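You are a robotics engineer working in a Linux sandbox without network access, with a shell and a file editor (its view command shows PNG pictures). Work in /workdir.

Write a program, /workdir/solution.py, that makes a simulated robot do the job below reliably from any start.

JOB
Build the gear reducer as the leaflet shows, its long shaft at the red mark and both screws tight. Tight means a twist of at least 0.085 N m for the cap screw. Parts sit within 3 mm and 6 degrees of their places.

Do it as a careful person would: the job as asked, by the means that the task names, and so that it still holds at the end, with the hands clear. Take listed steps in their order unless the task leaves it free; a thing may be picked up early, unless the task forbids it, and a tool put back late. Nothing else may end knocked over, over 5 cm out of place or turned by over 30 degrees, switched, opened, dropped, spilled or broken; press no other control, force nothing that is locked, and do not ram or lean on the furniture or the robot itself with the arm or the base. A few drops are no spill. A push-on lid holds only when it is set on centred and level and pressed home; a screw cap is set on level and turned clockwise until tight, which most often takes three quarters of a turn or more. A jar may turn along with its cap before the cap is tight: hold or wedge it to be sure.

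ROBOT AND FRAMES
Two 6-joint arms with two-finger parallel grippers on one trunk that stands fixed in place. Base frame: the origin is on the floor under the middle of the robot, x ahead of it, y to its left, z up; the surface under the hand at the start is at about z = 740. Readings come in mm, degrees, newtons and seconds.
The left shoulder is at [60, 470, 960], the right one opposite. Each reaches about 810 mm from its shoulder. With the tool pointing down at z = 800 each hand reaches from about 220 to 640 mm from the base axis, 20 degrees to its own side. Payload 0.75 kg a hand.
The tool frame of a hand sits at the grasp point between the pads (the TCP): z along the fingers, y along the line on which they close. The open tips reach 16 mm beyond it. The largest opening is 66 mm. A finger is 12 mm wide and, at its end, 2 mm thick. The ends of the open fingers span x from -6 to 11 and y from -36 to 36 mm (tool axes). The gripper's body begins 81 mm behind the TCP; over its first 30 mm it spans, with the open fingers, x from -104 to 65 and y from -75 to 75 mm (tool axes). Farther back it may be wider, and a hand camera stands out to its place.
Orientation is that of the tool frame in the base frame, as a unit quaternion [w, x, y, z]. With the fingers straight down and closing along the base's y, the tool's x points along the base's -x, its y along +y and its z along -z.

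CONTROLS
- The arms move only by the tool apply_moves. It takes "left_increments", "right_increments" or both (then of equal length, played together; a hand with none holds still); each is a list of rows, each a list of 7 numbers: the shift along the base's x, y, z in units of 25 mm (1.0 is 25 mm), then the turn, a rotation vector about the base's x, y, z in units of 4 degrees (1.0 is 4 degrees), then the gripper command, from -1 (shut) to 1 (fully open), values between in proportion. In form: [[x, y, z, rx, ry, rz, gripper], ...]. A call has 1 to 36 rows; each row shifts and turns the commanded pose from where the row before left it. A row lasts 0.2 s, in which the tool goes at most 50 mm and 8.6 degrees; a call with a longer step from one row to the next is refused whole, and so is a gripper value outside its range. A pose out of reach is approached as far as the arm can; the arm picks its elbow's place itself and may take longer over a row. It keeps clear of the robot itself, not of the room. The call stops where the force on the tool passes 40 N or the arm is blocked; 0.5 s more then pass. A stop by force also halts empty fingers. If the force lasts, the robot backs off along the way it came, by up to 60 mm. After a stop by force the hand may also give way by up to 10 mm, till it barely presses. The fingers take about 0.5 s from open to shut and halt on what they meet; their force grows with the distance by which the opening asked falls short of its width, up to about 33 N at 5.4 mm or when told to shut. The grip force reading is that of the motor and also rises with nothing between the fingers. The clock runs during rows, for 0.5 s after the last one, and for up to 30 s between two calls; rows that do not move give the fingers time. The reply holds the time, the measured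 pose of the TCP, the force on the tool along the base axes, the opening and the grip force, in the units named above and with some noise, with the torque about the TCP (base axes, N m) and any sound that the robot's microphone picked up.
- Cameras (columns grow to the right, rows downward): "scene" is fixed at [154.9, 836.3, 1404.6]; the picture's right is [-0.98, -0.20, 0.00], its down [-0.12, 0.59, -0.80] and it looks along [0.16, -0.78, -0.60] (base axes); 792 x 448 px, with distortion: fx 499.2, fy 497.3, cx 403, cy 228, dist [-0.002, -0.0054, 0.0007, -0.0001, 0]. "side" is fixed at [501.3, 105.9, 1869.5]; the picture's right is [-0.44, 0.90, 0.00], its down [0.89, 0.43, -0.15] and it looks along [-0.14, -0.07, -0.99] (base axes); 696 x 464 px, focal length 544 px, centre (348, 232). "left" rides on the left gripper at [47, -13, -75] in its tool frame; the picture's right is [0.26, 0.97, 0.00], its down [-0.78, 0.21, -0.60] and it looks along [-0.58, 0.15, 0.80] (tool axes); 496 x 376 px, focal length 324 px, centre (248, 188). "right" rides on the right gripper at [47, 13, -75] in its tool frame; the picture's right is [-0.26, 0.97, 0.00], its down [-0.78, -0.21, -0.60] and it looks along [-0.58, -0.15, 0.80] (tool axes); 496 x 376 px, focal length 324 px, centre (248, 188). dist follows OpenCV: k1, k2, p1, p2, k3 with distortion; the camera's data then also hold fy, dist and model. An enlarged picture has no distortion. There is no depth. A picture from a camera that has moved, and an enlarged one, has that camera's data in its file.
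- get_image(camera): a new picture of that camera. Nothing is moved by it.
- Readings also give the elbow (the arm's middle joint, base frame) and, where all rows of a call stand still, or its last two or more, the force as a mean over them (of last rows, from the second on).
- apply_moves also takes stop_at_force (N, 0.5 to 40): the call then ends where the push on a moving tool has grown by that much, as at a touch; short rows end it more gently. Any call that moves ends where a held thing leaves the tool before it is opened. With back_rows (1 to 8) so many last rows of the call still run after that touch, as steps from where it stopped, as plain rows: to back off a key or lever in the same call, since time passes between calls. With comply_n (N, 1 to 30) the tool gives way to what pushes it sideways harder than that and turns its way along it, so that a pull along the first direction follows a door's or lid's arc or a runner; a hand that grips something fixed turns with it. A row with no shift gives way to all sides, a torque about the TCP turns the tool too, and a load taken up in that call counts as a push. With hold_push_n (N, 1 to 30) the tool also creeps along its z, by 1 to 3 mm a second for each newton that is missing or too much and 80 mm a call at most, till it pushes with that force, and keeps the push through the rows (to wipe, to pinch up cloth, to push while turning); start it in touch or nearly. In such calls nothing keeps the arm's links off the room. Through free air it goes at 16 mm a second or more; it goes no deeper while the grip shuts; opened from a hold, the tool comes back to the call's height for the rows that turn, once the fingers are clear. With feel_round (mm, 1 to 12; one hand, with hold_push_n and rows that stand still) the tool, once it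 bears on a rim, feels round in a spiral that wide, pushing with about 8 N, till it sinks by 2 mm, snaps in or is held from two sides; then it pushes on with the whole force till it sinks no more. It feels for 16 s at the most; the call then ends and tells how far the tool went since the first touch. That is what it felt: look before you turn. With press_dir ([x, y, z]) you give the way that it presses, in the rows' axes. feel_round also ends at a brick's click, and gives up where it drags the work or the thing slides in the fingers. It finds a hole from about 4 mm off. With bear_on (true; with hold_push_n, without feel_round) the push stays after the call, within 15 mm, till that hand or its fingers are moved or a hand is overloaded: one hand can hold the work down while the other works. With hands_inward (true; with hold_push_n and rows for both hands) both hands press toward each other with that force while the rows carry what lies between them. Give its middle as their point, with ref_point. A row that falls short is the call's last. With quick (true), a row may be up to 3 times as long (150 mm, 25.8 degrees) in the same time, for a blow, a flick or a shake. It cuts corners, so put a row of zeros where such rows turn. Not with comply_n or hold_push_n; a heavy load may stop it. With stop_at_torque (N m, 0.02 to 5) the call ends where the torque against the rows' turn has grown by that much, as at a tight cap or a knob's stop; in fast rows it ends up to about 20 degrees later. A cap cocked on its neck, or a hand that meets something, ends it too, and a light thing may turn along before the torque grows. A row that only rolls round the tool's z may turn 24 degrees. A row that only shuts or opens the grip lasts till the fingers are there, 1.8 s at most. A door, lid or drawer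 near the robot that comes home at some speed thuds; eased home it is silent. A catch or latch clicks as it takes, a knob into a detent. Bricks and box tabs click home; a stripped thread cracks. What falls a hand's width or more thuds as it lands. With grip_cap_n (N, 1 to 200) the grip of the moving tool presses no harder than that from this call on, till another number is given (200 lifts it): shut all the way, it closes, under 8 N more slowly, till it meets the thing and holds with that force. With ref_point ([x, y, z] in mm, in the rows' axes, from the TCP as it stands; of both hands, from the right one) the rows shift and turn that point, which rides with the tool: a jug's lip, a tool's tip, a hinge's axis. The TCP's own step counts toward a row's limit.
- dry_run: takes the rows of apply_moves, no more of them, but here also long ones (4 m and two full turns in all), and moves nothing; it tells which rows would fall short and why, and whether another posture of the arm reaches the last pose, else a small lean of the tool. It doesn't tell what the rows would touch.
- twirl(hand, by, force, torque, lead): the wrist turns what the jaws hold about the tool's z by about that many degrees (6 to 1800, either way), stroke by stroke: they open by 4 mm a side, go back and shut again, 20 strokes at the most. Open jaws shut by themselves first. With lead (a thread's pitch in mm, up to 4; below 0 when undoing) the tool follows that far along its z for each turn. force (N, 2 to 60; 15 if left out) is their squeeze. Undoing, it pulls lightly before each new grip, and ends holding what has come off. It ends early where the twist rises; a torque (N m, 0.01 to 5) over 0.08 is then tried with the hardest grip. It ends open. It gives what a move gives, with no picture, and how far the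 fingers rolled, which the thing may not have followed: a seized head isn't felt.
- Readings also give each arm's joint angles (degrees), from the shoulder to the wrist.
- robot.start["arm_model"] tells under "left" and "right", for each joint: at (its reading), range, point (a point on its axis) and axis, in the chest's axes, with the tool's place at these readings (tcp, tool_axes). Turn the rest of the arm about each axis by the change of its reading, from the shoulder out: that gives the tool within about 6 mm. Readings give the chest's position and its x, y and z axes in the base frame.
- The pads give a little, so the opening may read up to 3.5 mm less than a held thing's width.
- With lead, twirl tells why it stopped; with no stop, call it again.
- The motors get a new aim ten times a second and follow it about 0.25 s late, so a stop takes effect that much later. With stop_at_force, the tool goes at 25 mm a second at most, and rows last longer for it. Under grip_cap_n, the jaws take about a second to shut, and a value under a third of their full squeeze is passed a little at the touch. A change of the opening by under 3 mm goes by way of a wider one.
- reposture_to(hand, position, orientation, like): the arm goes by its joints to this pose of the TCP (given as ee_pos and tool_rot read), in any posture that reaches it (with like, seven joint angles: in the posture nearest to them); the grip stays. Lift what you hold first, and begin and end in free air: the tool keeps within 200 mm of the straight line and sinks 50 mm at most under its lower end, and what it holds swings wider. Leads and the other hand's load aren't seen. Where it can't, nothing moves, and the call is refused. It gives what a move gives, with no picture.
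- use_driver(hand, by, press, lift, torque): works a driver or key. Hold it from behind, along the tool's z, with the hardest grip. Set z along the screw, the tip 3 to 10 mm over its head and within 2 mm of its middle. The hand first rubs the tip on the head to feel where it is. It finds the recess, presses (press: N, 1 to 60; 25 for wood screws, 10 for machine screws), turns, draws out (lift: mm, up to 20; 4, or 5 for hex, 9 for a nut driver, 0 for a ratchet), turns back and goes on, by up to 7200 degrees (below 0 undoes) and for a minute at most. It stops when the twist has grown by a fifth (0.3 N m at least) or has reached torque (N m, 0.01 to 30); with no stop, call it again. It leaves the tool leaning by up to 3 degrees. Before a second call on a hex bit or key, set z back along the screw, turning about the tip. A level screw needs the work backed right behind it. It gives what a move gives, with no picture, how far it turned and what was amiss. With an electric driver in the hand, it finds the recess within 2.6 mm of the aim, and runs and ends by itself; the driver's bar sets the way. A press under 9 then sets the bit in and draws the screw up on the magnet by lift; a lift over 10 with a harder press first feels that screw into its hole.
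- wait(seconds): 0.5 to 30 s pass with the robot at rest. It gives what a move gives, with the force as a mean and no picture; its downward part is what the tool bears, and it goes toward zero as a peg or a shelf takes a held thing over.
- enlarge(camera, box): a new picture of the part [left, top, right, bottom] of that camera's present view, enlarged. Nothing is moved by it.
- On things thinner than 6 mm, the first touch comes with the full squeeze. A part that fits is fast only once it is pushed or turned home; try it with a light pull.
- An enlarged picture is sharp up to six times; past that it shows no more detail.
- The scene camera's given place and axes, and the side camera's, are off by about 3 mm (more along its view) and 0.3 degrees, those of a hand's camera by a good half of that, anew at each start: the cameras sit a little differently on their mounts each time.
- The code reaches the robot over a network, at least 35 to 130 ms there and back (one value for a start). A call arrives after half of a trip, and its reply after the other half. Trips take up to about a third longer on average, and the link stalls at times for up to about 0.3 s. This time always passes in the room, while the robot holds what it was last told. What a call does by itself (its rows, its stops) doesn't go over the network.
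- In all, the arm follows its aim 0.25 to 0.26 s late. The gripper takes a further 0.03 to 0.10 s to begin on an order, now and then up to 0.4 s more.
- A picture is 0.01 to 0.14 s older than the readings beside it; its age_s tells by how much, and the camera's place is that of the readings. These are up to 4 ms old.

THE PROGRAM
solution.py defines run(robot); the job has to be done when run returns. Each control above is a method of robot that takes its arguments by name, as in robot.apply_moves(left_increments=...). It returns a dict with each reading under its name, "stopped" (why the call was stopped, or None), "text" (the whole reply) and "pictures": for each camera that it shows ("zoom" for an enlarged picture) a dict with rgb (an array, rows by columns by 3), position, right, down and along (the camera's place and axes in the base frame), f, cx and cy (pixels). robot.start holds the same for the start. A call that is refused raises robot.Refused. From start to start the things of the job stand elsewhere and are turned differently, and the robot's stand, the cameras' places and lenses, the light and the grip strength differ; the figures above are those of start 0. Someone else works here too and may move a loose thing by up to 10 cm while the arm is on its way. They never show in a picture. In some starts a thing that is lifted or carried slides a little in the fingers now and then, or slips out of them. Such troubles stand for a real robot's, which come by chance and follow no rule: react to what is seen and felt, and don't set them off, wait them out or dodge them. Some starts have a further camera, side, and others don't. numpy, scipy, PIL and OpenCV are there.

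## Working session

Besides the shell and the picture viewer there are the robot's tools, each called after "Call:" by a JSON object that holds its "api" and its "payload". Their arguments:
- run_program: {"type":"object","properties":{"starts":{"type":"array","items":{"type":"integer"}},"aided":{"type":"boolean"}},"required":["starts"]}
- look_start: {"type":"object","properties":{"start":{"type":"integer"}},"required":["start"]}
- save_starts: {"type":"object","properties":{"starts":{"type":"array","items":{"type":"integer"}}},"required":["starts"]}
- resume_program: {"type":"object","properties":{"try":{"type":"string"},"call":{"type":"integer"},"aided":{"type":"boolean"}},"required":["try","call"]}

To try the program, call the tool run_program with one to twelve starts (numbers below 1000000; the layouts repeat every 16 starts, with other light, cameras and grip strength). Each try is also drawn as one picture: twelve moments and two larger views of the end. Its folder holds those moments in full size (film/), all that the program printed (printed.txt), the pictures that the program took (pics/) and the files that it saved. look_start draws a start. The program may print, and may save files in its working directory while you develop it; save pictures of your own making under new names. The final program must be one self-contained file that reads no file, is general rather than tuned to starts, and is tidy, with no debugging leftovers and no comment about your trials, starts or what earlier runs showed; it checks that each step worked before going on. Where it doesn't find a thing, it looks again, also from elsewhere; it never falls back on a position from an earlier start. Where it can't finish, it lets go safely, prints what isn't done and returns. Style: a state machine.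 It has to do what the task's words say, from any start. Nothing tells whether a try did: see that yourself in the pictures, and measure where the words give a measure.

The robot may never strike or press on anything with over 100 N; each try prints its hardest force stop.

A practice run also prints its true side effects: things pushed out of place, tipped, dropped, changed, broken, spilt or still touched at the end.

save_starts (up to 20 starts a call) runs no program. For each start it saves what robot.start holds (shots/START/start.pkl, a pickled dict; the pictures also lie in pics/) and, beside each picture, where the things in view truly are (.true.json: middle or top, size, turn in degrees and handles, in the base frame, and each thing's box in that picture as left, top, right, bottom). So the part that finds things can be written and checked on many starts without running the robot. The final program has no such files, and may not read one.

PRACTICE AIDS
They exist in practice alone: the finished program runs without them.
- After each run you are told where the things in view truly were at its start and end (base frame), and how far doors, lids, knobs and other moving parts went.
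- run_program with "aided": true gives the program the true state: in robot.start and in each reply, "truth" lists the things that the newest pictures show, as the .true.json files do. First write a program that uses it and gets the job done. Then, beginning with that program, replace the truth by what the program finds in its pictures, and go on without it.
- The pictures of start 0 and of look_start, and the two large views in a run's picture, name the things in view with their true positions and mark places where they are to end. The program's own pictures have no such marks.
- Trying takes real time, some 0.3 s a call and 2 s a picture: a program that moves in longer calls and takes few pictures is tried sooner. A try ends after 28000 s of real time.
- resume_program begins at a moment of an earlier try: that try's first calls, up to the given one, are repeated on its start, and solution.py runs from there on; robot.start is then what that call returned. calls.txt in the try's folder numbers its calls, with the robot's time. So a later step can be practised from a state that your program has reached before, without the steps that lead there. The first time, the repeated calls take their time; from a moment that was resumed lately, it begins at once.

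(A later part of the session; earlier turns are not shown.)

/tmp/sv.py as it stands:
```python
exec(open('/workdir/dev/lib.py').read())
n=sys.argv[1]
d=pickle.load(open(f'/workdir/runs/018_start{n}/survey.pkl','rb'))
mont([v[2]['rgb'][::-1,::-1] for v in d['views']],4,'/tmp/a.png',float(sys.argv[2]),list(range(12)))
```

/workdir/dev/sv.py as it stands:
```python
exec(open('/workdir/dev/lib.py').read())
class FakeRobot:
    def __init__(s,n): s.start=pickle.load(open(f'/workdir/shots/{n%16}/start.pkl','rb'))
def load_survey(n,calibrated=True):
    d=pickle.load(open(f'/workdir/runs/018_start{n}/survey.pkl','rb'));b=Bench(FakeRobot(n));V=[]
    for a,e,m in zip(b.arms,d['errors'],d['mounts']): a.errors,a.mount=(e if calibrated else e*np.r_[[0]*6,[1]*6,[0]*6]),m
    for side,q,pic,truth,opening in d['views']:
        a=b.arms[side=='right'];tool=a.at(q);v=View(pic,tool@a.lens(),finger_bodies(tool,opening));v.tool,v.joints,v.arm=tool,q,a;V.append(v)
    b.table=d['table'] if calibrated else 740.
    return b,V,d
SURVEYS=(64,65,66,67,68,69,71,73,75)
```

```bash
cd /workdir; cat src/80_job.py
```

```text
# ---------------------------------------------------------------- the job, as a state machine

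SETBACKS_PER_STEP = 14
JAMS_PER_GRIP = 4
TIGHT = 0.095  # N m; a little more than the job asks
STROKE_OPENING = 19.0


def spread_out(arm, tools, count):
    """Some of the tool poses that differ much in the arm's posture, in the order of a short tour."""
    postures = arm.joints(tools) * [2, 2, 2, 1, 1, 0.6]
    apart = norm(postures[:, None] - postures, axis=2)
    chosen = [tools[:, 2, 3].argmax()]
    while len(chosen) < min(count, len(tools)):
        chosen.append(apart[:, chosen].min(1).argmax())
    tour = [chosen.pop(0)]
    while chosen:
        tour.append(chosen.pop(apart[tour[-1], chosen].argmin()))
    return tools[tour]


class Job:
    """Each state is a method that does one thing, checks it and returns the next state. A setback leads to recover."""

    def __init__(self, robot):
        self.robot, self.bench = robot, Bench(robot)
        self.reducer = self.bench.reducer
        self.steps = leaflet()  # those that are still to be done
        self.undone = []        # those that were passed over
        self.arm = self.bench.arms[0]
        self.leg = self.turn = self.placed = self.felt = self.strokes = None
        self.trouble = self.lost_at = None
        self.calibrated = False
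        self.setbacks = self.jams = 0

    def run(self):
        state = self.find_base
        while state:
            say("--", state.__name__, self.arm.side[0], self.steps and self.step.shape.name, "t", self.robot.t, "call", self.robot.calls)  #dev
            try:
                state = state()
            except (Setback, self.robot.Refused, ValueError) as trouble:
                if isinstance(trouble, ValueError): say(traceback.format_exc())  #dev
                state = self.after(trouble, self.recover)

    def after(self, trouble, state):
        """Counts a setback; the state is the one to go on with, unless there have been too many."""
        say("!!!!", repr(trouble))  #dev
        self.trouble = trouble
        self.setbacks += 1
        return state if self.setbacks <= SETBACKS_PER_STEP else self.give_up

    @property
    def step(self):
        return self.steps[0]

    def missing(self):
        """The shapes that are still needed and whose place isn't known."""
        needed = Counter(step.shape for step in self.steps if isinstance(step, Step))
        needed.subtract([thing.shape for thing in self.bench.things] + [self.arm.load])
        if not len(self.bench.area):
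            stands = [shape for shape in (RACK, TOOL_BLOCK) if not self.bench.all_of(shape)]
            return [shape for shape in +needed if shape.paint != "odd"] + stands
        return list(+needed)

    def goal(self):
        """The pose in which the load is to be seated."""
        return self.step.pose(self.reducer) @ spin(self.turn)

    def step_done(self):
        self.steps.pop(0)
        self.setbacks = self.jams = 0
        return self.plan

    # ---- getting to know the bench

    def find_base(self):
        bench = self.bench

        def missing():
            return [] if self.reducer in bench.things else [BASE]

        for arm in bench.arms:
            if arm not in bench.fingers:
                bench.measure_fingers(arm, self.robot.start["pictures"][arm.side])
            if missing():
                notice(bench, arm, missing)
        search(bench, missing, np.array([450.0, 0.0]))
        if missing():
            raise Setback("the base is nowhere to be seen")
        return self.calibrate

    def calibrate(self):
        """Looks at the base from several sides with each arm, to learn where the hands truly are."""
        bench, sightings, left_over = self.bench, [], np.inf
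        for number, arm in enumerate(bench.arms):
            bench.make_way_for(arm)
            tools = bench.viewpoints(arm, self.reducer.pose[:3, 3] + [0, 0, 30], (250, 320, 400), (-10, 5, 20, 35),
                                     (-40, -20, 0, 20, 40), (-15, 0, 15), 40)
            seen = 0
            for tool in spread_out(arm, tools[tools[:, 2, 3] > bench.table + 170], 6):
                bench.travel(arm, tool)
                view = bench.look(arm, surroundings(self.reducer, 10 if seen > 1 else 45))
                match = fit(view, BASE, self.reducer.pose @ spin(np.arange(-6, 7, 3)), LOOSELY, 20 if seen > 1 else 60)
                for _ in range(2):
                    match = fit(view, BASE, match.pose, LOOSELY)
                if match.quality > 0.55:
                    sightings.append((number, arm.joints(view.tool), inv(view.T) @ match.pose, match.weights([0.12] * 3 + [0.6] * 3)))
                    left_over, seen = bench.calibrate(sightings), seen + 1
                say("  calib", match.quality, match.count, left_over, show("calib", view, (BASE, match.pose, ())))  #dev
            if seen < 4 or left_over > 1.2:
                for other in bench.arms:
                    other.errors[:6] = other.errors[12:] = 0
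                bench.things, bench.table = [], TABLE
                raise Setback("the pictures of the base don't agree")
        say("  errors", *[arm.errors for arm in bench.arms], bench.table, self.reducer.pose[:3, 3], yaw_of(self.reducer.pose))  #dev
        self.calibrated = True
        return self.take_stock

    def take_stock(self):
        bench = self.bench
        search(bench, self.missing, self.lost_at)
        self.lost_at = None
        if not len(bench.area) and (not self.missing() or self.setbacks):
            bench.area = np.vstack([thing.pose[:2, 3] for thing in bench.things] + [surroundings(self.reducer, 0)[:, :2]])
        say("  stock", [shape.name for shape in self.missing()])  #dev
        if not len(bench.area) or self.step.shape in self.missing() and not bench.all_of(self.step.shape):
            raise Setback("not found: " + ", ".join(shape.name for shape in self.missing()))
        return self.plan

    # ---- fetching a part

    def plan(self):
        if not self.steps:
            return self.finish
        if isinstance(self.step, Tightening):
            return self.reach_screw
        if self.lost_at is not None or not len(self.bench.area) or not self.bench.all_of(self.step.shape):
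            return self.take_stock
        self.leg = best_leg(self.bench, self.step)
        if not self.leg:
            raise Lost(self.step.shape, self.bench.all_of(self.step.shape)[0].pose[:3, 3], "can't be reached")
        say("===== leg", self.step.shape.name, self.leg.arm.side, self.leg.cost, "pitch", self.leg.pitch, self.leg.heading, self.leg.thing.pose[:3, 3], self.leg.spot is not None and self.leg.spot[:2, 3])  #dev
        self.arm, self.jams = self.leg.arm, 0
        return self.approach

    def approach(self):
        """Goes over the thing and looks whether it is still there."""
        bench, arm, leg, thing = self.bench, self.arm, self.leg, self.leg.thing
        shape, before = thing.shape, thing.pose
        bench.make_way_for(arm)
        arm.grip = min(shape.width + 2 * GAP, MAX_OPENING)
        bench.travel(arm, shift(z=overhang(thing) + 25) @ leg.tool())
        inspect(bench, arm, thing)
        turned = yaw_of(inv(before) @ thing.pose)
        turned -= wrap(turned, shape.grips) if is_upright(before) else 0
        leg.heading -= turned
        if norm(to_twist(inv(before) @ thing.pose @ spin(-turned)) * [1, 1, 0.3, 1, 1, 1]) > 8:
            return self.after("the %s has moved" % shape.name, self.plan)
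        return self.grasp

    def grasp(self):
        bench, arm, thing, tool = self.bench, self.arm, self.leg.thing, self.leg.tool()
        shape = thing.shape
        above = shift(z=overhang(thing) + 8) @ tool
        if norm(above[:3, 3] - arm.tool()[:3, 3]) > 40:
            bench.travel(arm, shift(z=17) @ above)
        arm.settle(above, 2.5)
        arm.line(tool, 10)
        arm.settle(tool, 1.2)
        miss = to_twist(inv(tool) @ arm.tool())  #dev
        arm.set_grip(0)
        say("  grasp", miss, arm.opening())  #dev
        bench.things.remove(thing)
        if not shape.width - 4.5 < arm.opening() < shape.width + 2:
            bench.mishaps.append(tool)
            arm.set_grip(shape.width + 2 * GAP)
            arm.lift(overhang(thing) + 10, 6)
            raise Lost(shape, thing.pose[:3, 3], "wasn't caught")
        arm.load, arm.in_hand = shape, squared(shape, inv(arm.tool()) @ thing.pose)
        off = inv(self.step.pose(self.reducer)) @ thing.pose
        if shape.on_shaft and norm(off[:2, 3]) < 5 and tilt_of(off) < 6 and off[2, 3] < self.step.entry + 3 and self.setbacks < 5:
            self.turn, self.leg.spot = yaw_of(off), None
            return self.insert
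        return self.lift_out

    def lift_out(self):
        """Lifts the load clear of what it stands in or beside."""
        arm, foot = self.arm, self.arm.held().pose[:3, 3]
        clear, place = self.bench.support(foot + [0, 0, 200]), self.step.pose(self.reducer)[:3, 3]
        if norm((foot - place)[:2]) < 15:
            clear = max(clear, place[2] + self.step.entry)
        if arm.lift(12, 4) or arm.lift(max(clear - foot[2], 18), 10):
            raise Setback("the %s doesn't come up" % arm.load.name)
        return self.present if self.leg.spot is None else self.set_down

    def set_down(self):
        """Puts the load on a free part of the table, to take it again with another grip or hand."""
        bench, arm, shape = self.bench, self.arm, self.arm.load
        for _ in range(4):
            P = aim_at_table(bench, arm, self.leg.spot)
            if P is None:
                raise Setback("there is no room for the " + shape.name)
            bench.travel(arm, shift(z=60) @ P @ inv(arm.in_hand))
            sight_load(bench, arm)
            notice(bench, arm, self.missing)
            if room_at(bench, shape, P[:3, 3]) > 10 and np.isfinite(strain(arm, P @ inv(arm.in_hand), 0)):
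                break
            self.leg.spot = None
        arm.line(shift(z=7) @ P @ inv(arm.in_hand), 10)
        sight_load(bench, arm)
        tool = P @ inv(arm.in_hand)
        arm.settle(shift(z=3) @ tool, 0.8)
        arm.line(shift(z=0.3) @ tool, 1.5)
        thing = self.let_go()
        say("  stood", to_twist(inv(P) @ thing.pose))  #dev
        thing.pose = upright([*thing.pose[:2, 3], bench.table], yaw_of(thing.pose)) if is_upright(P) else P
        bench.things.append(thing)
        inspect(bench, arm, thing)
        return self.plan

    def let_go(self):
        """Opens the fingers and draws them off upward; gives the thing as it was held last."""
        arm, thing = self.arm, self.arm.held()
        arm.load = None
        arm.set_grip(thing.shape.width + 2 * RELEASE_GAP)
        arm.lift(8, 4)
        arm.grip = min(thing.shape.width + 2 * GAP, MAX_OPENING)
        arm.lift(overhang(thing) + 17, 10)
        return thing

    # ---- seating it

    def hover(self):
        step = self.step
        return shift(*step.offset(self.reducer, step.entry), step.entry + HOVER) @ self.goal() @ inv(self.arm.in_hand)

    def entrance(self):
        return self.goal()[:3, 3] + [0, 0, self.step.entry]

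    def present(self):
        """Brings the load high over the reducer, and looks whether that still stands where it did."""
        bench, arm = self.bench, self.arm
        self.turn = aim_at_place(bench, arm, self.step)
        if self.turn is None:
            return self.set_aside
        mates = self.step.mates(self.reducer.shape)
        bench.travel(arm, vantage(bench, arm, self.hover(), self.entrance(), mates))
        sight_load(bench, arm)
        looker = arm if sight_base(bench, arm, self.entrance(), wide=True) else find_reducer(bench, arm)
        for mate in mates:
            sight_part(bench, looker, mate, self.entrance())
        return self.line_up

    def line_up(self):
        bench, arm = self.bench, self.arm
        self.turn = aim_at_place(bench, arm, self.step)
        if self.turn is None:
            return self.set_aside
        bench.make_way_for(arm)
        bench.travel(arm, self.hover())
        sight_load(bench, arm)
        sight_base(bench, arm, self.entrance())
        if self.step.shape in (BEARING, SCREW) or isinstance(self.step.shape, Shaft):
            sight_part(bench, arm, self.step.mates(self.reducer.shape)[0], self.entrance())
        return self.insert

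    def insert(self):
        bench, arm = self.bench, self.arm
        fitting = Fitting(bench, arm, self.step, self.goal())
        fitting.run()
        sight_load(bench, arm)
        say("  inserted", fitting.where())  #dev
        if not fitting.is_past(self.step.hold + 0.5):
            raise Jam("the %s hangs %.0f mm above its place" % (arm.load.name, fitting.height()))
        self.felt = fitting.height() < self.step.play + 1
        return self.release

    def release(self):
        self.placed = self.let_go()
        return self.check

    def check(self):
        """Looks whether the thing sits in its place; if it doesn't, it counts as a loose thing again."""
        bench, thing, mates = self.bench, self.placed, self.step.mates(self.reducer.shape)
        if thing.shape.bore:  # the shaft has turned along with the gear
            mates[0].pose = upright(mates[0].pose[:3, 3], yaw_of(inv(self.reducer.pose) @ thing.pose))
        if check_seated(bench, self.arm, self.step, thing, self.felt):
            self.reducer.shape.seat(thing, inv(self.reducer.pose) @ thing.pose, self.step.place[2, 3])
            self.reducer.shape.things.append(thing)
            return self.step_done()
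        bench.things.append(thing)
        for mate in mates:
            sight_part(bench, self.arm, mate, self.entrance())
        raise Setback("the %s doesn't sit in its place" % thing.shape.name)

    def set_aside(self):
        """Gives up the present grip."""
        self.leg.spot = None
        return self.after("the %s can't be seated with this grip" % self.arm.load.name, self.set_down)

    # ---- the screws

    def screw(self):
        return next(thing for thing in self.reducer.shape.things
                    if thing.shape is SCREW and abs(thing.pose[0, 3] - self.step.along) < 30)

    def on_head(self, height, heading):
        """The tool on the screw's head, or that far above."""
        head = carry(self.reducer.pose @ self.screw().pose, [[0, 0, SCREW.pinch]])[0]
        return hand_pose(head + np.multiply.outer(height, [0, 0, 1]), heading, self.strokes.pitch)

    def reach_screw(self):
        bench, screw = self.bench, self.screw()
        screw.pose[:2, 3] = self.step.along, 0
        head = carry(self.reducer.pose @ screw.pose, [[0, 0, SCREW.pinch]])[0]
        self.strokes = stroke_plan(bench, head)
        if not self.strokes:
            raise Setback("no hand reaches the screw")
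        self.arm, first = self.strokes.arm, self.strokes.first
        say("===== strokes", self.arm.side, self.strokes.pitch, first, self.strokes.last)  #dev
        bench.make_way_for(self.arm)
        self.arm.grip = STROKE_OPENING
        bench.travel(self.arm, vantage(bench, self.arm, self.on_head(0, first), head))
        if not sight_base(bench, self.arm, head, wide=True):
            find_reducer(bench, self.arm)
        bench.make_way_for(self.arm)
        self.arm.grip = STROKE_OPENING
        bench.travel(self.arm, self.on_head(15, first))
        sight_part(bench, self.arm, screw, head)
        self.arm.line(self.on_head(3, first), 7)
        return self.stroke

    def stroke(self):
        """Turns the screw by its head as far as the wrist goes, or till the twist has grown to that of a tight screw."""
        arm, screw, step, strokes = self.arm, self.screw(), self.step, self.strokes
        sight_part(self.bench, arm, screw, arm.tool()[:3, 3])
        arm.settle(self.on_head(0.5, strokes.first), 1.2)
        arm.set_grip(0)
        if arm.opening() < SCREW.width - 3:
            raise Setback("the screw's head wasn't caught")
        headings, standing_out = np.linspace(strokes.first, strokes.last, 14), max(screw.pose[2, 3] - SCREW_SEAT, 0)
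        tools = self.on_head(-np.minimum((strokes.first - headings) / 360, standing_out), headings)
        stopped = arm.follow(arm.joints(tools[1:]), 45, 15, free=False, quick=True, stop_at_torque=TIGHT)
        reached = headings.mean() + wrap(yaw_of(arm.tool() @ pose(DOWN)) - headings.mean())
        step.turned += strokes.first - reached
        step.stops += bool(stopped and "torque" in stopped and (standing_out < 3.5 or step.turned > 360 * THREAD))
        say("  stroke", step.turned, strokes.first - reached, arm.opening(), arm.force(), arm.reply[arm.side + "_moment"], stopped)  #dev
        arm.set_grip(STROKE_OPENING)
        if step.stops >= 2 or step.turned > 360 * (THREAD + 4):
            return self.leave_screw
        arm.follow(arm.joints(self.on_head(1.5, np.linspace(reached, strokes.first, 14)[1:])), 45, 15, quick=True)
        return self.stroke

    def leave_screw(self):
        self.arm.lift(25, 8)
        self.screw().pose[:2, 3] = self.step.along, 0
        if not self.step.stops:
            self.undone.append(self.step)
        return self.step_done()

    # ---- trouble, and the end

    def recover(self):
        """Gets the hand clear, and goes on with the load if there is one."""
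        arm, trouble = self.arm, self.trouble
        if isinstance(trouble, Lost):
            self.lost_at = trouble.point
        if not self.calibrated:
            return self.find_base
        if not isinstance(trouble, Lost):
            self.bench.mishaps.append(arm.tool())
        if not arm.load:
            if arm.grip < 1:
                arm.set_grip(arm.opening() + 2 * GAP)
            arm.lift(40, 6)
            return self.plan
        if not isinstance(trouble, Jam):
            arm.lift(30, 6)
            return self.present if self.leg.spot is None and self.setbacks % 3 else self.set_aside
        arm.lift(6, 3, free=False)
        arm.lift(max(self.hover()[2, 3] - arm.tool()[2, 3], 10), 7)
        self.jams += 1
        return self.present if self.jams < JAMS_PER_GRIP else self.set_aside

    def give_up(self):
        print("Giving up:", self.trouble)
        try:
            if self.arm.load:
                self.leg.spot = None
                self.arm.lift(100, 7)
                self.set_down()
        except (Setback, self.robot.Refused) as trouble:
            print("While letting go:", trouble)
        return self.finish

    def finish(self):
        for arm in self.bench.arms:
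            try:
                if not arm.load:
                    arm.set_grip(max(arm.grip, arm.opening() + 2 * GAP))
                self.bench.park(arm)
            except (Setback, self.robot.Refused) as trouble:
                print("While drawing back:", trouble)
        if self.undone or self.steps:
            return print("Not done:", (self.undone + self.steps)[0], "and", len(self.undone + self.steps) - 1, "more")  #dev
            print("Not done:", "; ".join(map(str, self.undone + self.steps)))
        else:
            print("The reducer is built and both screws are tight.")


def run(robot):
    robot = Counted(robot)  #dev
    return dev_run(Job(robot))  #dev
    Job(robot).run()
```

```bash
cd /workdir; cat dev/rp.py dev/st.py dev/lg.sh dev/ov.py; ls runs | tail -3; ls runs/*024* | head -20; cp -r src dev/src_ctx11
```

```text
"""replay helpers: state(run, picture number) -> bench, arm, view, snap"""
exec(open('/workdir/dev/lib.py').read())
import functools
SHAPES={s.name:s for s in list(globals().values()) if isinstance(s,Shape)}
def folder(run): return sorted(glob.glob('/workdir/runs/'+str(run).replace(':','*_start') if ':' in str(run) else f'/workdir/runs/*_start{run}'))[-1]
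@functools.lru_cache(40)
def log(run): return pickle.load(open(folder(run)+'/log.pkl','rb'))
def text(run): return [l.rstrip() for l in open(folder(run)+'/log.txt') if 'joints allow' not in l or '|' in l]
def picture(run,n):
    F=sorted([f for f in glob.glob(f'{folder(run)}/pics/*.png') if '/000_' not in f],key=lambda f:int(f.split('/')[-1].split('_')[0]));N=list(log(run)['snaps']);assert len(F)==len(N),(len(F),len(N));f=F[N.index(n)];d=json.load(open(f[:-4]+'.json'));d['rgb']=cv2.imread(f)[:,:,::-1].copy();return d
@functools.lru_cache(40)
def start_of(n): return pickle.load(open(f'/workdir/shots/{n%16}/start.pkl','rb'))
class FakeRobot:
    def __init__(s,n): s.start=start_of(n)
def state(run,n):
    S=log(run)['snaps'][n];b=Bench(FakeRobot(int(folder(run).split('start')[-1])));arm=b.arms[S['side']=='right'];arm.errors,arm.mount=S['errors'],S['mount']
    b.table=S['table'];b.reducer.pose=S['base'].copy();b.things=[b.reducer if k=='base' else Thing(SHAPES[k],T.copy()) for k,T in S['things']];b.reducer.shape.things=[Thing(SHAPES[k],T.copy()) for k,T in S['seated']]
    pic=picture(run,n);tool=arm.at(arm.inverse(camera_pose(pic)@inv(arm.mount)));arm.opening=lambda:S['opening'];arm.tool=lambda:tool;arm.load=SHAPES.get(S['load']);arm.in_hand=S['in_hand']
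    v=b.view_from(arm,tool,pic);b.look=lambda *a,**k:b.view_from(arm,tool,pic);return b,arm,v,S
def truth(S,word=''):
    T=S['truth'] or [];T=T['things'] if isinstance(T,dict) else T;return [t for t in T if word in t['name']]
VERB=[1]
def say(*a):
    if VERB[0]: print(*[round(float(x),2) if isinstance(x,(float,np.floating)) else x for x in a])
SHOWN=[]
def show(tag,v,*items): SHOWN.append((tag,v,items));return ''
snapshot=truth_near=lambda *a:''
def draw(run,n,plain=False,s=1.0):
    b,arm,v,S=state(run,n);im=cv2.resize((255*(v.rgb/255)**.8).astype(np.uint8),None,fx=s,fy=s,interpolation=cv2.INTER_CUBIC);tags=''
    for tag,items in S.get('shown',[]):
        tags+=' '+tag
        for name,asm,T in [] if plain else items:
            m=b.reducer.shape if asm else SHAPES[name];others=(arm.held().bodies() if arm.load else []) if asm else [] if tag not in('check','inspect') else b.reducer.bodies()
            im=overlay(v,m,T,others,s,im)
    cv2.putText(im,f'{run} p{n}{tags}',(4,im.shape[0]-8),0,.55,(255,255,0),2);return im
"""st.py RUN : per start, for each insertion: dips (d), swings (s), corners (c), final height, and troubles"""
import re,glob,sys
for f in sorted(glob.glob(f'/workdir/runs/{sys.argv[1]}_*/log.txt')):
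    out=[];n=dict(d=0,s=0,c=0);name='';t=0;last=0
    for l in open(f):
        w=l.split()
        if not w: continue
        if w[0]=='--':
            t=float(w[-3]);name=''.join(x[:2] for x in w[3:-4])
            if w[1]=='set_down': out.append('~')
            if w[1]=='reach_screw': out.append(f'\n   T@{t:.0f}')
        if w[0]=='dip': n['d']+=1
        if w[0]=='swung': n['s']+=1
        if w[0]=='cornered': n['c']+=1
        if w[0]=='stroke': out.append('.' if 'None' in l else '!')
        if w[0]=='inserted':
            h=float(l.replace(']',' ').split()[-1]);out.append(f" {name}:{''.join(f'{k}{v}' for k,v in n.items() if v)}({h:.0f})");n=dict(d=0,s=0,c=0)
        if w[0]=='!!!!':
            m=re.sub(r'the (\w+ )?(housing|bearing|shaft|gear|bar|screw|wheel|hand) ','',l[5:].strip());m=re.sub(r'^\w+\(|["\')]','',m)
            if out and out[-1].startswith(f' <{m[:14]}'): out[-1]+='+'
            else: out.append(f' <{m[:14]}>')
    print(f.split('start')[1].split('/')[0],f't={t:.0f}',''.join(out))
#!/bin/bash
# lg.sh start from,to  -> compact log
f=$(ls -d /workdir/runs/*_start$1 | tail -1)/log.txt
sed -n "${2:-1,\$}p" $f | grep -v 'calib\|^-- \(approach\|grasp\|present\|line_up\|insert\|release\|check\|plan\|lift\|recover\|stroke\)' | sed 's/stopped in row [0-9]* ([a-z]* hand): //; s/; the commanded pose is now the measured one//; s/-0\. /0 /g; s/-0\.]/0]/g; s/\([0-9]\)\.\([] ,]\)/\1\2/g; s/\([0-9]\)\.0\([], )]\)/\1\2/g; s/^ *//; s/out of reach, approached as far as the arm can/REACH/; s/ \[p\([0-9]*\)\]/ p\1/' | cut -c1-${3:-170}
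"""ov.py [-p] cols scale run:pic,pic run:pic ... -> /tmp/a.png"""
exec(open('/workdir/dev/rp.py').read());a=sys.argv[1:];plain=a[0]=='-p';a=a[plain:]
ims=[draw(x.rsplit(':',1)[0],int(n),plain) for x in a[2:] for n in x.rsplit(':',1)[1].split(',')];mont(ims,int(a[0]),'/tmp/a.png',float(a[1]))
024_start187
024_start188
024_start189
runs/024_start176:
calls.txt
film
film.png
log.pkl
log.txt
pics
printed.txt
solution.py

runs/024_start177:
calls.txt
film
film.png
log.pkl
log.txt
pics
printed.txt
solution.py
```

```bash
cd /workdir; python3 dev/st.py 024 | cut -c1-420
```

```text
176 t=1173  blho:c1(1) grho:c1(1) <slipped from t> <isnt where it > blho:c1(-0) be:d2(3) be:d2(4) <hangs 4 mm abo> be:d6(1) be:d2(4) losh:d1(2) shsh:d1(2) stsh:d1(1) smge:d3(-0) lage:d3(2) smge:d2(1) lage:d3(1) brba:d3(1)~ <isnt where it >
177 t=802  blho:c6(9) <hangs 9 mm abo> <cant be seated>~ blho:c1(0)~ grho:c1(4) <hangs 3 mm abo> <cant be seated>~ grho:c6(13) <hangs 13 mm ab> <cant be seated>~ <there is no ro> <cant be seated>~ <there is no ro> <cant be seated>~ <there is no ro> <cant be seated>~ <there is no ro> <cant be seated>~ <there is no ro> <cant be seated>~ <there is no ro>
178 t=1153  blho:c1(1) grho:c1(-0) blho:c2(0) be:d3(4) be:d3(2) be:d1(4) losh:d1(2) shsh:d1(4) stsh:d1(3)~ smge:d3(-0) lage:d3(-0) smge:d2(-1) lage:d3(0)
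179 t=1153  <was stopped on>+ <slipped from t> blho:c2(1)~ <was stopped on> <slipped from t> grho:c1(-0)~ <cant be seated>~ <was stopped on> <slipped from t> <cant be seated>~ blho:c1(-0) be:d1(5) be:d1(2)~ be:d1(3) losh:d1(1) shsh:d1(1)~ stsh:d1(1)~ smge:d3s1(-0)
180 t=1186  <slipped from t> blho:c1(1) <slipped from t> <not found: gre>++++++++
181 t=775  <not found: bri> blho:c1(0)~ <slipped from t> grho:c2(-0) <doesnt sit in > grho:c1(1) <slipped from t> <cant be reache>+++++++++++++
182 t=1146  blho:c1(0)~ grho:c1(-0)~ blho:c1(0) be:d12(9) <hangs 9 mm abo> <cant be seated>~ be:d2(6)~ be:d6(4)~ be:d1(2) losh:d1(1)~ shsh:d1(-1)~ stsh:d1(3) smge:d3(2) lage:d3(1) smge:d2(2) lage:d3(2) <met something >+++++ brba:d4(3)
184 t=1192  blho:c1(-0) grho:c1(0) blho:c1(-0) be:d1(4) be:d1(2) be:d2(5) losh:d1(3) shsh:d2(1) stsh:d1(2)~ smge:d4s2(-1) lage:d3(0) smge:d3(1) lage:d3(0) brba:d3(1)~ <isnt where it > <has moved> sc:d2(0) <doesnt sit in > <isnt where it >~ <isnt where it > <has moved> sc:d3(-2) <doesnt sit in > <isnt where it > <has moved> sc:d4(10) <doesnt sit in >
186 t=1213  blho:c1(0) grho:c1(0) blho:c1(-0) be:d4(3) <isnt where it > be:d2(1) be:d2(5) losh:d1(1) shsh:d1(3) stsh:d1(2)~ smge:d3(-0)~ lage:d3(1)~ smge:d2(-0) lage:d3s2(2) brba:d4(2)~ sc:d2(2) sc:d12(32) <hangs 32 mm ab> sc:d2(1)
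   T@1071.......!!
187 t=1167  <cant be seated>~ <cant be seated>~ blho:c1(0)~ grho:c1(0)~ <isnt where it >~ blho:c1(-1) be:d4(3) be:d2(4)~ be:d2(4) <doesnt sit in > be:d2(4) losh:d1(1) shsh:d4(2)~ stsh:d1(1) smge:d3(-0) lage:d5(-0) smge:d2(1) lage:d3(0) brba:d3(1) sc:d2(3)
188 t=1152  blho:c1(1) grho:c1(1) blho:c1(0)~ be:d5(2) be:d1(2) be:d1(4)~ losh:d1(1) shsh:d1(-0) stsh:d1(2) smge:d3s1(1) lage:d4(-1) smge:d2(-1) lage:d7s5(0) <met something > brba:d7(1) sc:d2(-3) sc:d5(2)
   T@1006........!!
189 t=1200  blho:c1(-0) grho:c1(0) blho:c1(-0) be:d1(2) be:d3(2) be:d1(3) losh:d1(1) shsh:d1(4) stsh:d2(2) smge:d3(0) lage:d3(-0) smge:d2(1) lage:d4(1) brba:d3(1)~ sc:d3(5) sc:d2(2)
   T@882........!!
   T@1026........!.!
```

```bash
cd /workdir; cat dev/planall.py; (OMP_NUM_THREADS=1 python3 dev/planall.py 0 1 2 3 4 5 6 7 > /tmp/p1.txt & OMP_NUM_THREADS=1 python3 dev/planall.py 8 9 10 11 12 13 14 15 > /tmp/p2.txt; wait); cat /tmp/p1.txt /tmp/p2.txt | cut -c1-330
```

```text
exec(open('/workdir/dev/sv.py').read())
say=lambda *a:None
names={'ball bearing':BEARING,'long shaft':LONG_SHAFT,'short shaft':SHORT_SHAFT,'stepped shaft':STEPPED_SHAFT,'small gear':SMALL_GEAR,'large gear':LARGE_GEAR,'bridge bar':BAR,'hand wheel':WHEEL}
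BLOCKS={}
for o in pickle.load(open('/workdir/dev/det.pkl','rb')):
    if o[2]=='tool block' and o[5]>.55: BLOCKS[o[0]%16]=o[7]
def layout(n):
    b=Bench(FakeRobot(n));seen=[]
    for m in (n,n+16):
      for f in glob.glob(f'/workdir/shots/{m}/pics/*.true.json'):
        T=json.load(open(f));T=T['things'] if isinstance(T,dict) else T
        for t in T:
            if any(t['name']==k and norm(np.subtract(t['centre'],c))<12 for k,c in seen): continue
            seen.append((t['name'],t['centre']));P=upright([*t['centre'][:2],t['foot_top_z'][0]],t['yaw'])
            if t['name']=='reducer base': b.reducer.pose=P;b.things.append(b.reducer);continue
            s=names.get(t['name']) or (BLUE_HOUSING if t['size'][2]>21 else GREEN_HOUSING);b.things.append(Thing(s,P))
            if s is BAR: b.things.append(Thing(STICKS,P@shift(z=-12)))
            if s is LONG_SHAFT: b.things.append(Thing(RACK,P@shift(z=-6)))
    if n in BLOCKS:
        P=upright([*BLOCKS[n][:2,3],740],yaw_of(BLOCKS[n]));b.things+=[Thing(TOOL_BLOCK,P)]+[Thing(s,P@T) for s,T in COMES_WITH[TOOL_BLOCK]]
    b.area=np.array([t.pose[:2,3] for t in b.things]);return b
if __name__=='__main__':
  for n in map(int,sys.argv[1:]):
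    b=layout(n);t0=time.time();out=f'L{n} ({len(b.things)}) '
    for st in leaflet():
        if isinstance(st,Tightening):
            r=stroke_plan(b,carry(b.reducer.pose,[[st.along,0,105]])[0]);out+='| T '+(f'{r[0].side[0]} p{r[1]:.0f} {r[2]-r[3]:.0f}deg ' if r else 'NONE ');continue
        if not b.all_of(st.shape): out+='| ? ';continue
        out+='| '+st.shape.name.split()[-1][:3]+' '
        for k in range(3):
            leg=best_leg(b,st)
            if leg is None: out+='NONE ';b.things.remove(b.all_of(st.shape)[0]);break
            out+=f'{leg.arm.side[0]}{leg.pitch:.0f}:{leg.cost:.0f}'+('>' if leg.spot is not None else ' ')
            if leg.spot is None: b.things.remove(leg.thing);break
            leg.thing.pose=leg.spot
        b.reducer.shape.things.append(Thing(st.shape,st.place))
    print(out,f'{time.time()-t0:.0f}s',flush=True)
L0 (21) | hou l0:1 | hou l-5:2 | hou l15:5 | bea l0:0 | bea l5:0 | bea l5:3 | sha l0:0 | sha l0:0 | sha l10:1 | gea l20:4 | gea r15:4 | gea r15:3 | gea r0:2 | bar l0:1 | scr r10:7>l0:0 | scr r10:2 | T l p0 280deg | T r p0 280deg | whe r10:4>l0:0  9s
L1 (21) | hou l45:14 | hou l0:10>l35:6 | hou l35:7 | bea l40:11 | bea l30:5 | bea l20:4 | sha l40:7 | sha l30:4 | sha l20:2 | gea r30:6 | gea r50:12 | gea r10:9>l30:6 | gea r45:17>l20:4 | bar l40:9 | scr r35:6 | scr r40:14>l10:1 | T r p35 120deg | T l p20 150deg | whe r35:4  7s
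L2 (21) | hou l0:1 | hou l-15:5 | hou l20:3 | bea l0:1 | bea l15:2 | bea l20:3 | sha l0:0 | sha l10:1 | sha l15:2 | gea r0:5>l15:3 | gea r20:5 | gea r20:4 | gea r5:3 | bar l10:1 | scr r0:6>l5:0 | scr r10:2 | T l p0 280deg | T r p0 280deg | whe r-15:5>l10:1  8s
L3 (21) | hou l25:7 | hou l35:7 | hou l5:9>r20:6 | bea l20:4 | bea l25:5 | bea l-10:8>r20:4 | sha l20:2 | sha l25:3 | sha l10:5>r15:1 | gea r0:7>l25:4 | gea r25:6 | gea r25:5 | gea r10:4 | bar r25:4 | scr r5:7>l15:1 | scr r10:2 | T l p25 140deg | T r p0 280deg | whe r0:5>l20:2  10s
L4 (21) | hou l10:3 | hou l25:4 | hou l40:10 | bea l10:2 | bea l20:3 | bea l40:11 | sha l10:1 | sha l20:2 | sha l30:6 | gea r20:8>l15:3 | gea r10:11>l30:7 | gea r10:9>l25:5 | gea r35:8 | bar l20:3 | scr r25:9>l0:0 | scr r35:5 | T l p0 280deg | T r p45 80deg | whe r20:6>l10:0  8s
L5 (21) | hou l10:3 | hou l0:7>l25:4 | hou l40:10 | bea l10:2 | bea l20:4 | bea l15:13>r25:5 | sha l10:1 | sha l20:2 | sha l30:6 | gea r0:5>l10:2 | gea r35:7 | gea r0:6>l20:3 | gea r25:5 | bar l25:3 | scr r10:7>l5:0 | scr r20:2 | T l p0 280deg | T r p30 110deg | whe r0:4>l10:0  10s
L6 (18) | hou r25:4 | hou l-10:6>r15:2 | hou l-10:6>r5:1 | bea l15:3 | bea l5:4>r10:1 | bea l10:5>r0:1 | sha l15:1 | sha l0:4>r10:1 | sha l0:3>r0:0 | gea r15:4 | gea r5:3 | gea r5:2 | gea r0:1 | bar r5:2 | ? | ? | T l p0 280deg | T r p0 280deg | whe r25:8  9s
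L7 (21) | hou r0:1 | hou l30:9>r5:1 | hou r20:3 | bea r10:2 | bea l10:5>r0:1 | bea l25:10>r10:2 | sha l0:3>r0:0 | sha l0:3>r5:0 | sha l0:4>r10:1 | gea r0:1 | gea r0:3 | gea r0:1 | gea r-15:5 | bar r5:1 | scr r0:0 | scr r20:2 | T r p0 280deg | T r p30 110deg | whe r0:0  9s
L8 (18) | hou l5:2 | hou l20:6 | hou l30:5 | bea l5:1 | bea l20:2 | bea l25:6 | sha l5:0 | sha l15:1 | sha l20:3 | gea r10:6>l5:2 | gea l30:6 | gea r25:5 | gea r15:3 | bar l15:2 | ? | ? | T l p0 280deg | T r p0 280deg | whe r10:4>l5:0  6s
L9 (21) | hou r0:1 | hou l0:4>r5:1 | hou r20:3 | bea l0:4>r0:1 | bea l-5:4>r10:1 | bea l10:7>r5:1 | sha l5:3>r5:0 | sha l10:4>r5:0 | sha l0:3>r5:0 | gea r0:1 | gea r-10:2 | gea r0:1 | gea r-15:5 | bar r0:0 | scr r-5:0 | scr r20:2 | T r p0 280deg | T r p30 120deg | whe r0:0  12s
L10 (18) | hou l0:1 | hou l0:1 | hou l15:4 | bea l0:0 | bea l10:1 | bea l-15:6 | sha l0:0 | sha l0:0 | sha l10:1 | gea r5:5>l0:1 | gea r5:5>l0:1 | gea r5:5>l0:1 | gea r15:4 | bar l0:0 | ? | ? | T l p0 280deg | T r p0 280deg | whe r0:3>l0:0  8s
L11 (21) | hou l25:11 | hou l0:7>r20:4 | hou l0:7>r25:4 | bea r0:2 | bea r25:4 | bea l20:7>r0:1 | sha l20:3 | sha r20:3 | sha l0:3>r0:0 | gea r0:1 | gea r-5:2 | gea r0:1 | gea r-15:3 | bar r0:1 | scr r5:0 | scr r10:1 | T r p0 280deg | T r p0 280deg | whe r0:0  10s
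L12 (18) | hou l35:6 | hou l25:4 | hou l-15:5 | bea l10:5>r0:1 | bea l20:4 | bea l10:4 | sha l5:4>r0:0 | sha l20:2 | sha l10:1 | gea r0:1 | gea r10:3 | gea r10:2 | gea r30:8 | bar r10:1 | ? | ? | T r p0 280deg | T l p0 280deg | whe r0:0  6s
L13 (18) | hou l0:1 | hou l0:1 | hou l10:1 | bea l0:0 | bea l0:0 | bea l15:3 | sha l0:0 | sha l0:0 | sha l5:1 | gea r35:10 | gea r20:4 | gea r20:4 | gea r5:2 | bar l0:1 | ? | ? | T l p0 280deg | T r p0 280deg | whe l30:5  5s
L14 (18) | hou l0:10>r35:7 | hou l35:6 | hou l20:6 | bea l10:8>r20:4 | bea l25:5 | bea l15:4 | sha l10:5>r20:2 | sha l25:3 | sha l15:1 | gea r15:3 | gea r30:6 | gea r30:6 | gea r40:11 | bar r35:7 | ? | ? | T r p0 280deg | T l p0 280deg | whe r20:2  5s
L15 (18) | hou l0:10>r35:7 | hou l15:7>r25:3 | hou l0:9>r30:6 | bea l25:6 | bea l-5:8>r25:4 | bea l25:9>r10:2 | sha l20:3 | sha l10:5>r20:2 | sha l15:5>r10:1 | gea r30:6 | gea r20:4 | gea r15:3 | gea r10:3 | bar r25:4 | ? | ? | T l p20 140deg | T r p0 280deg | whe r35:4  9s
```

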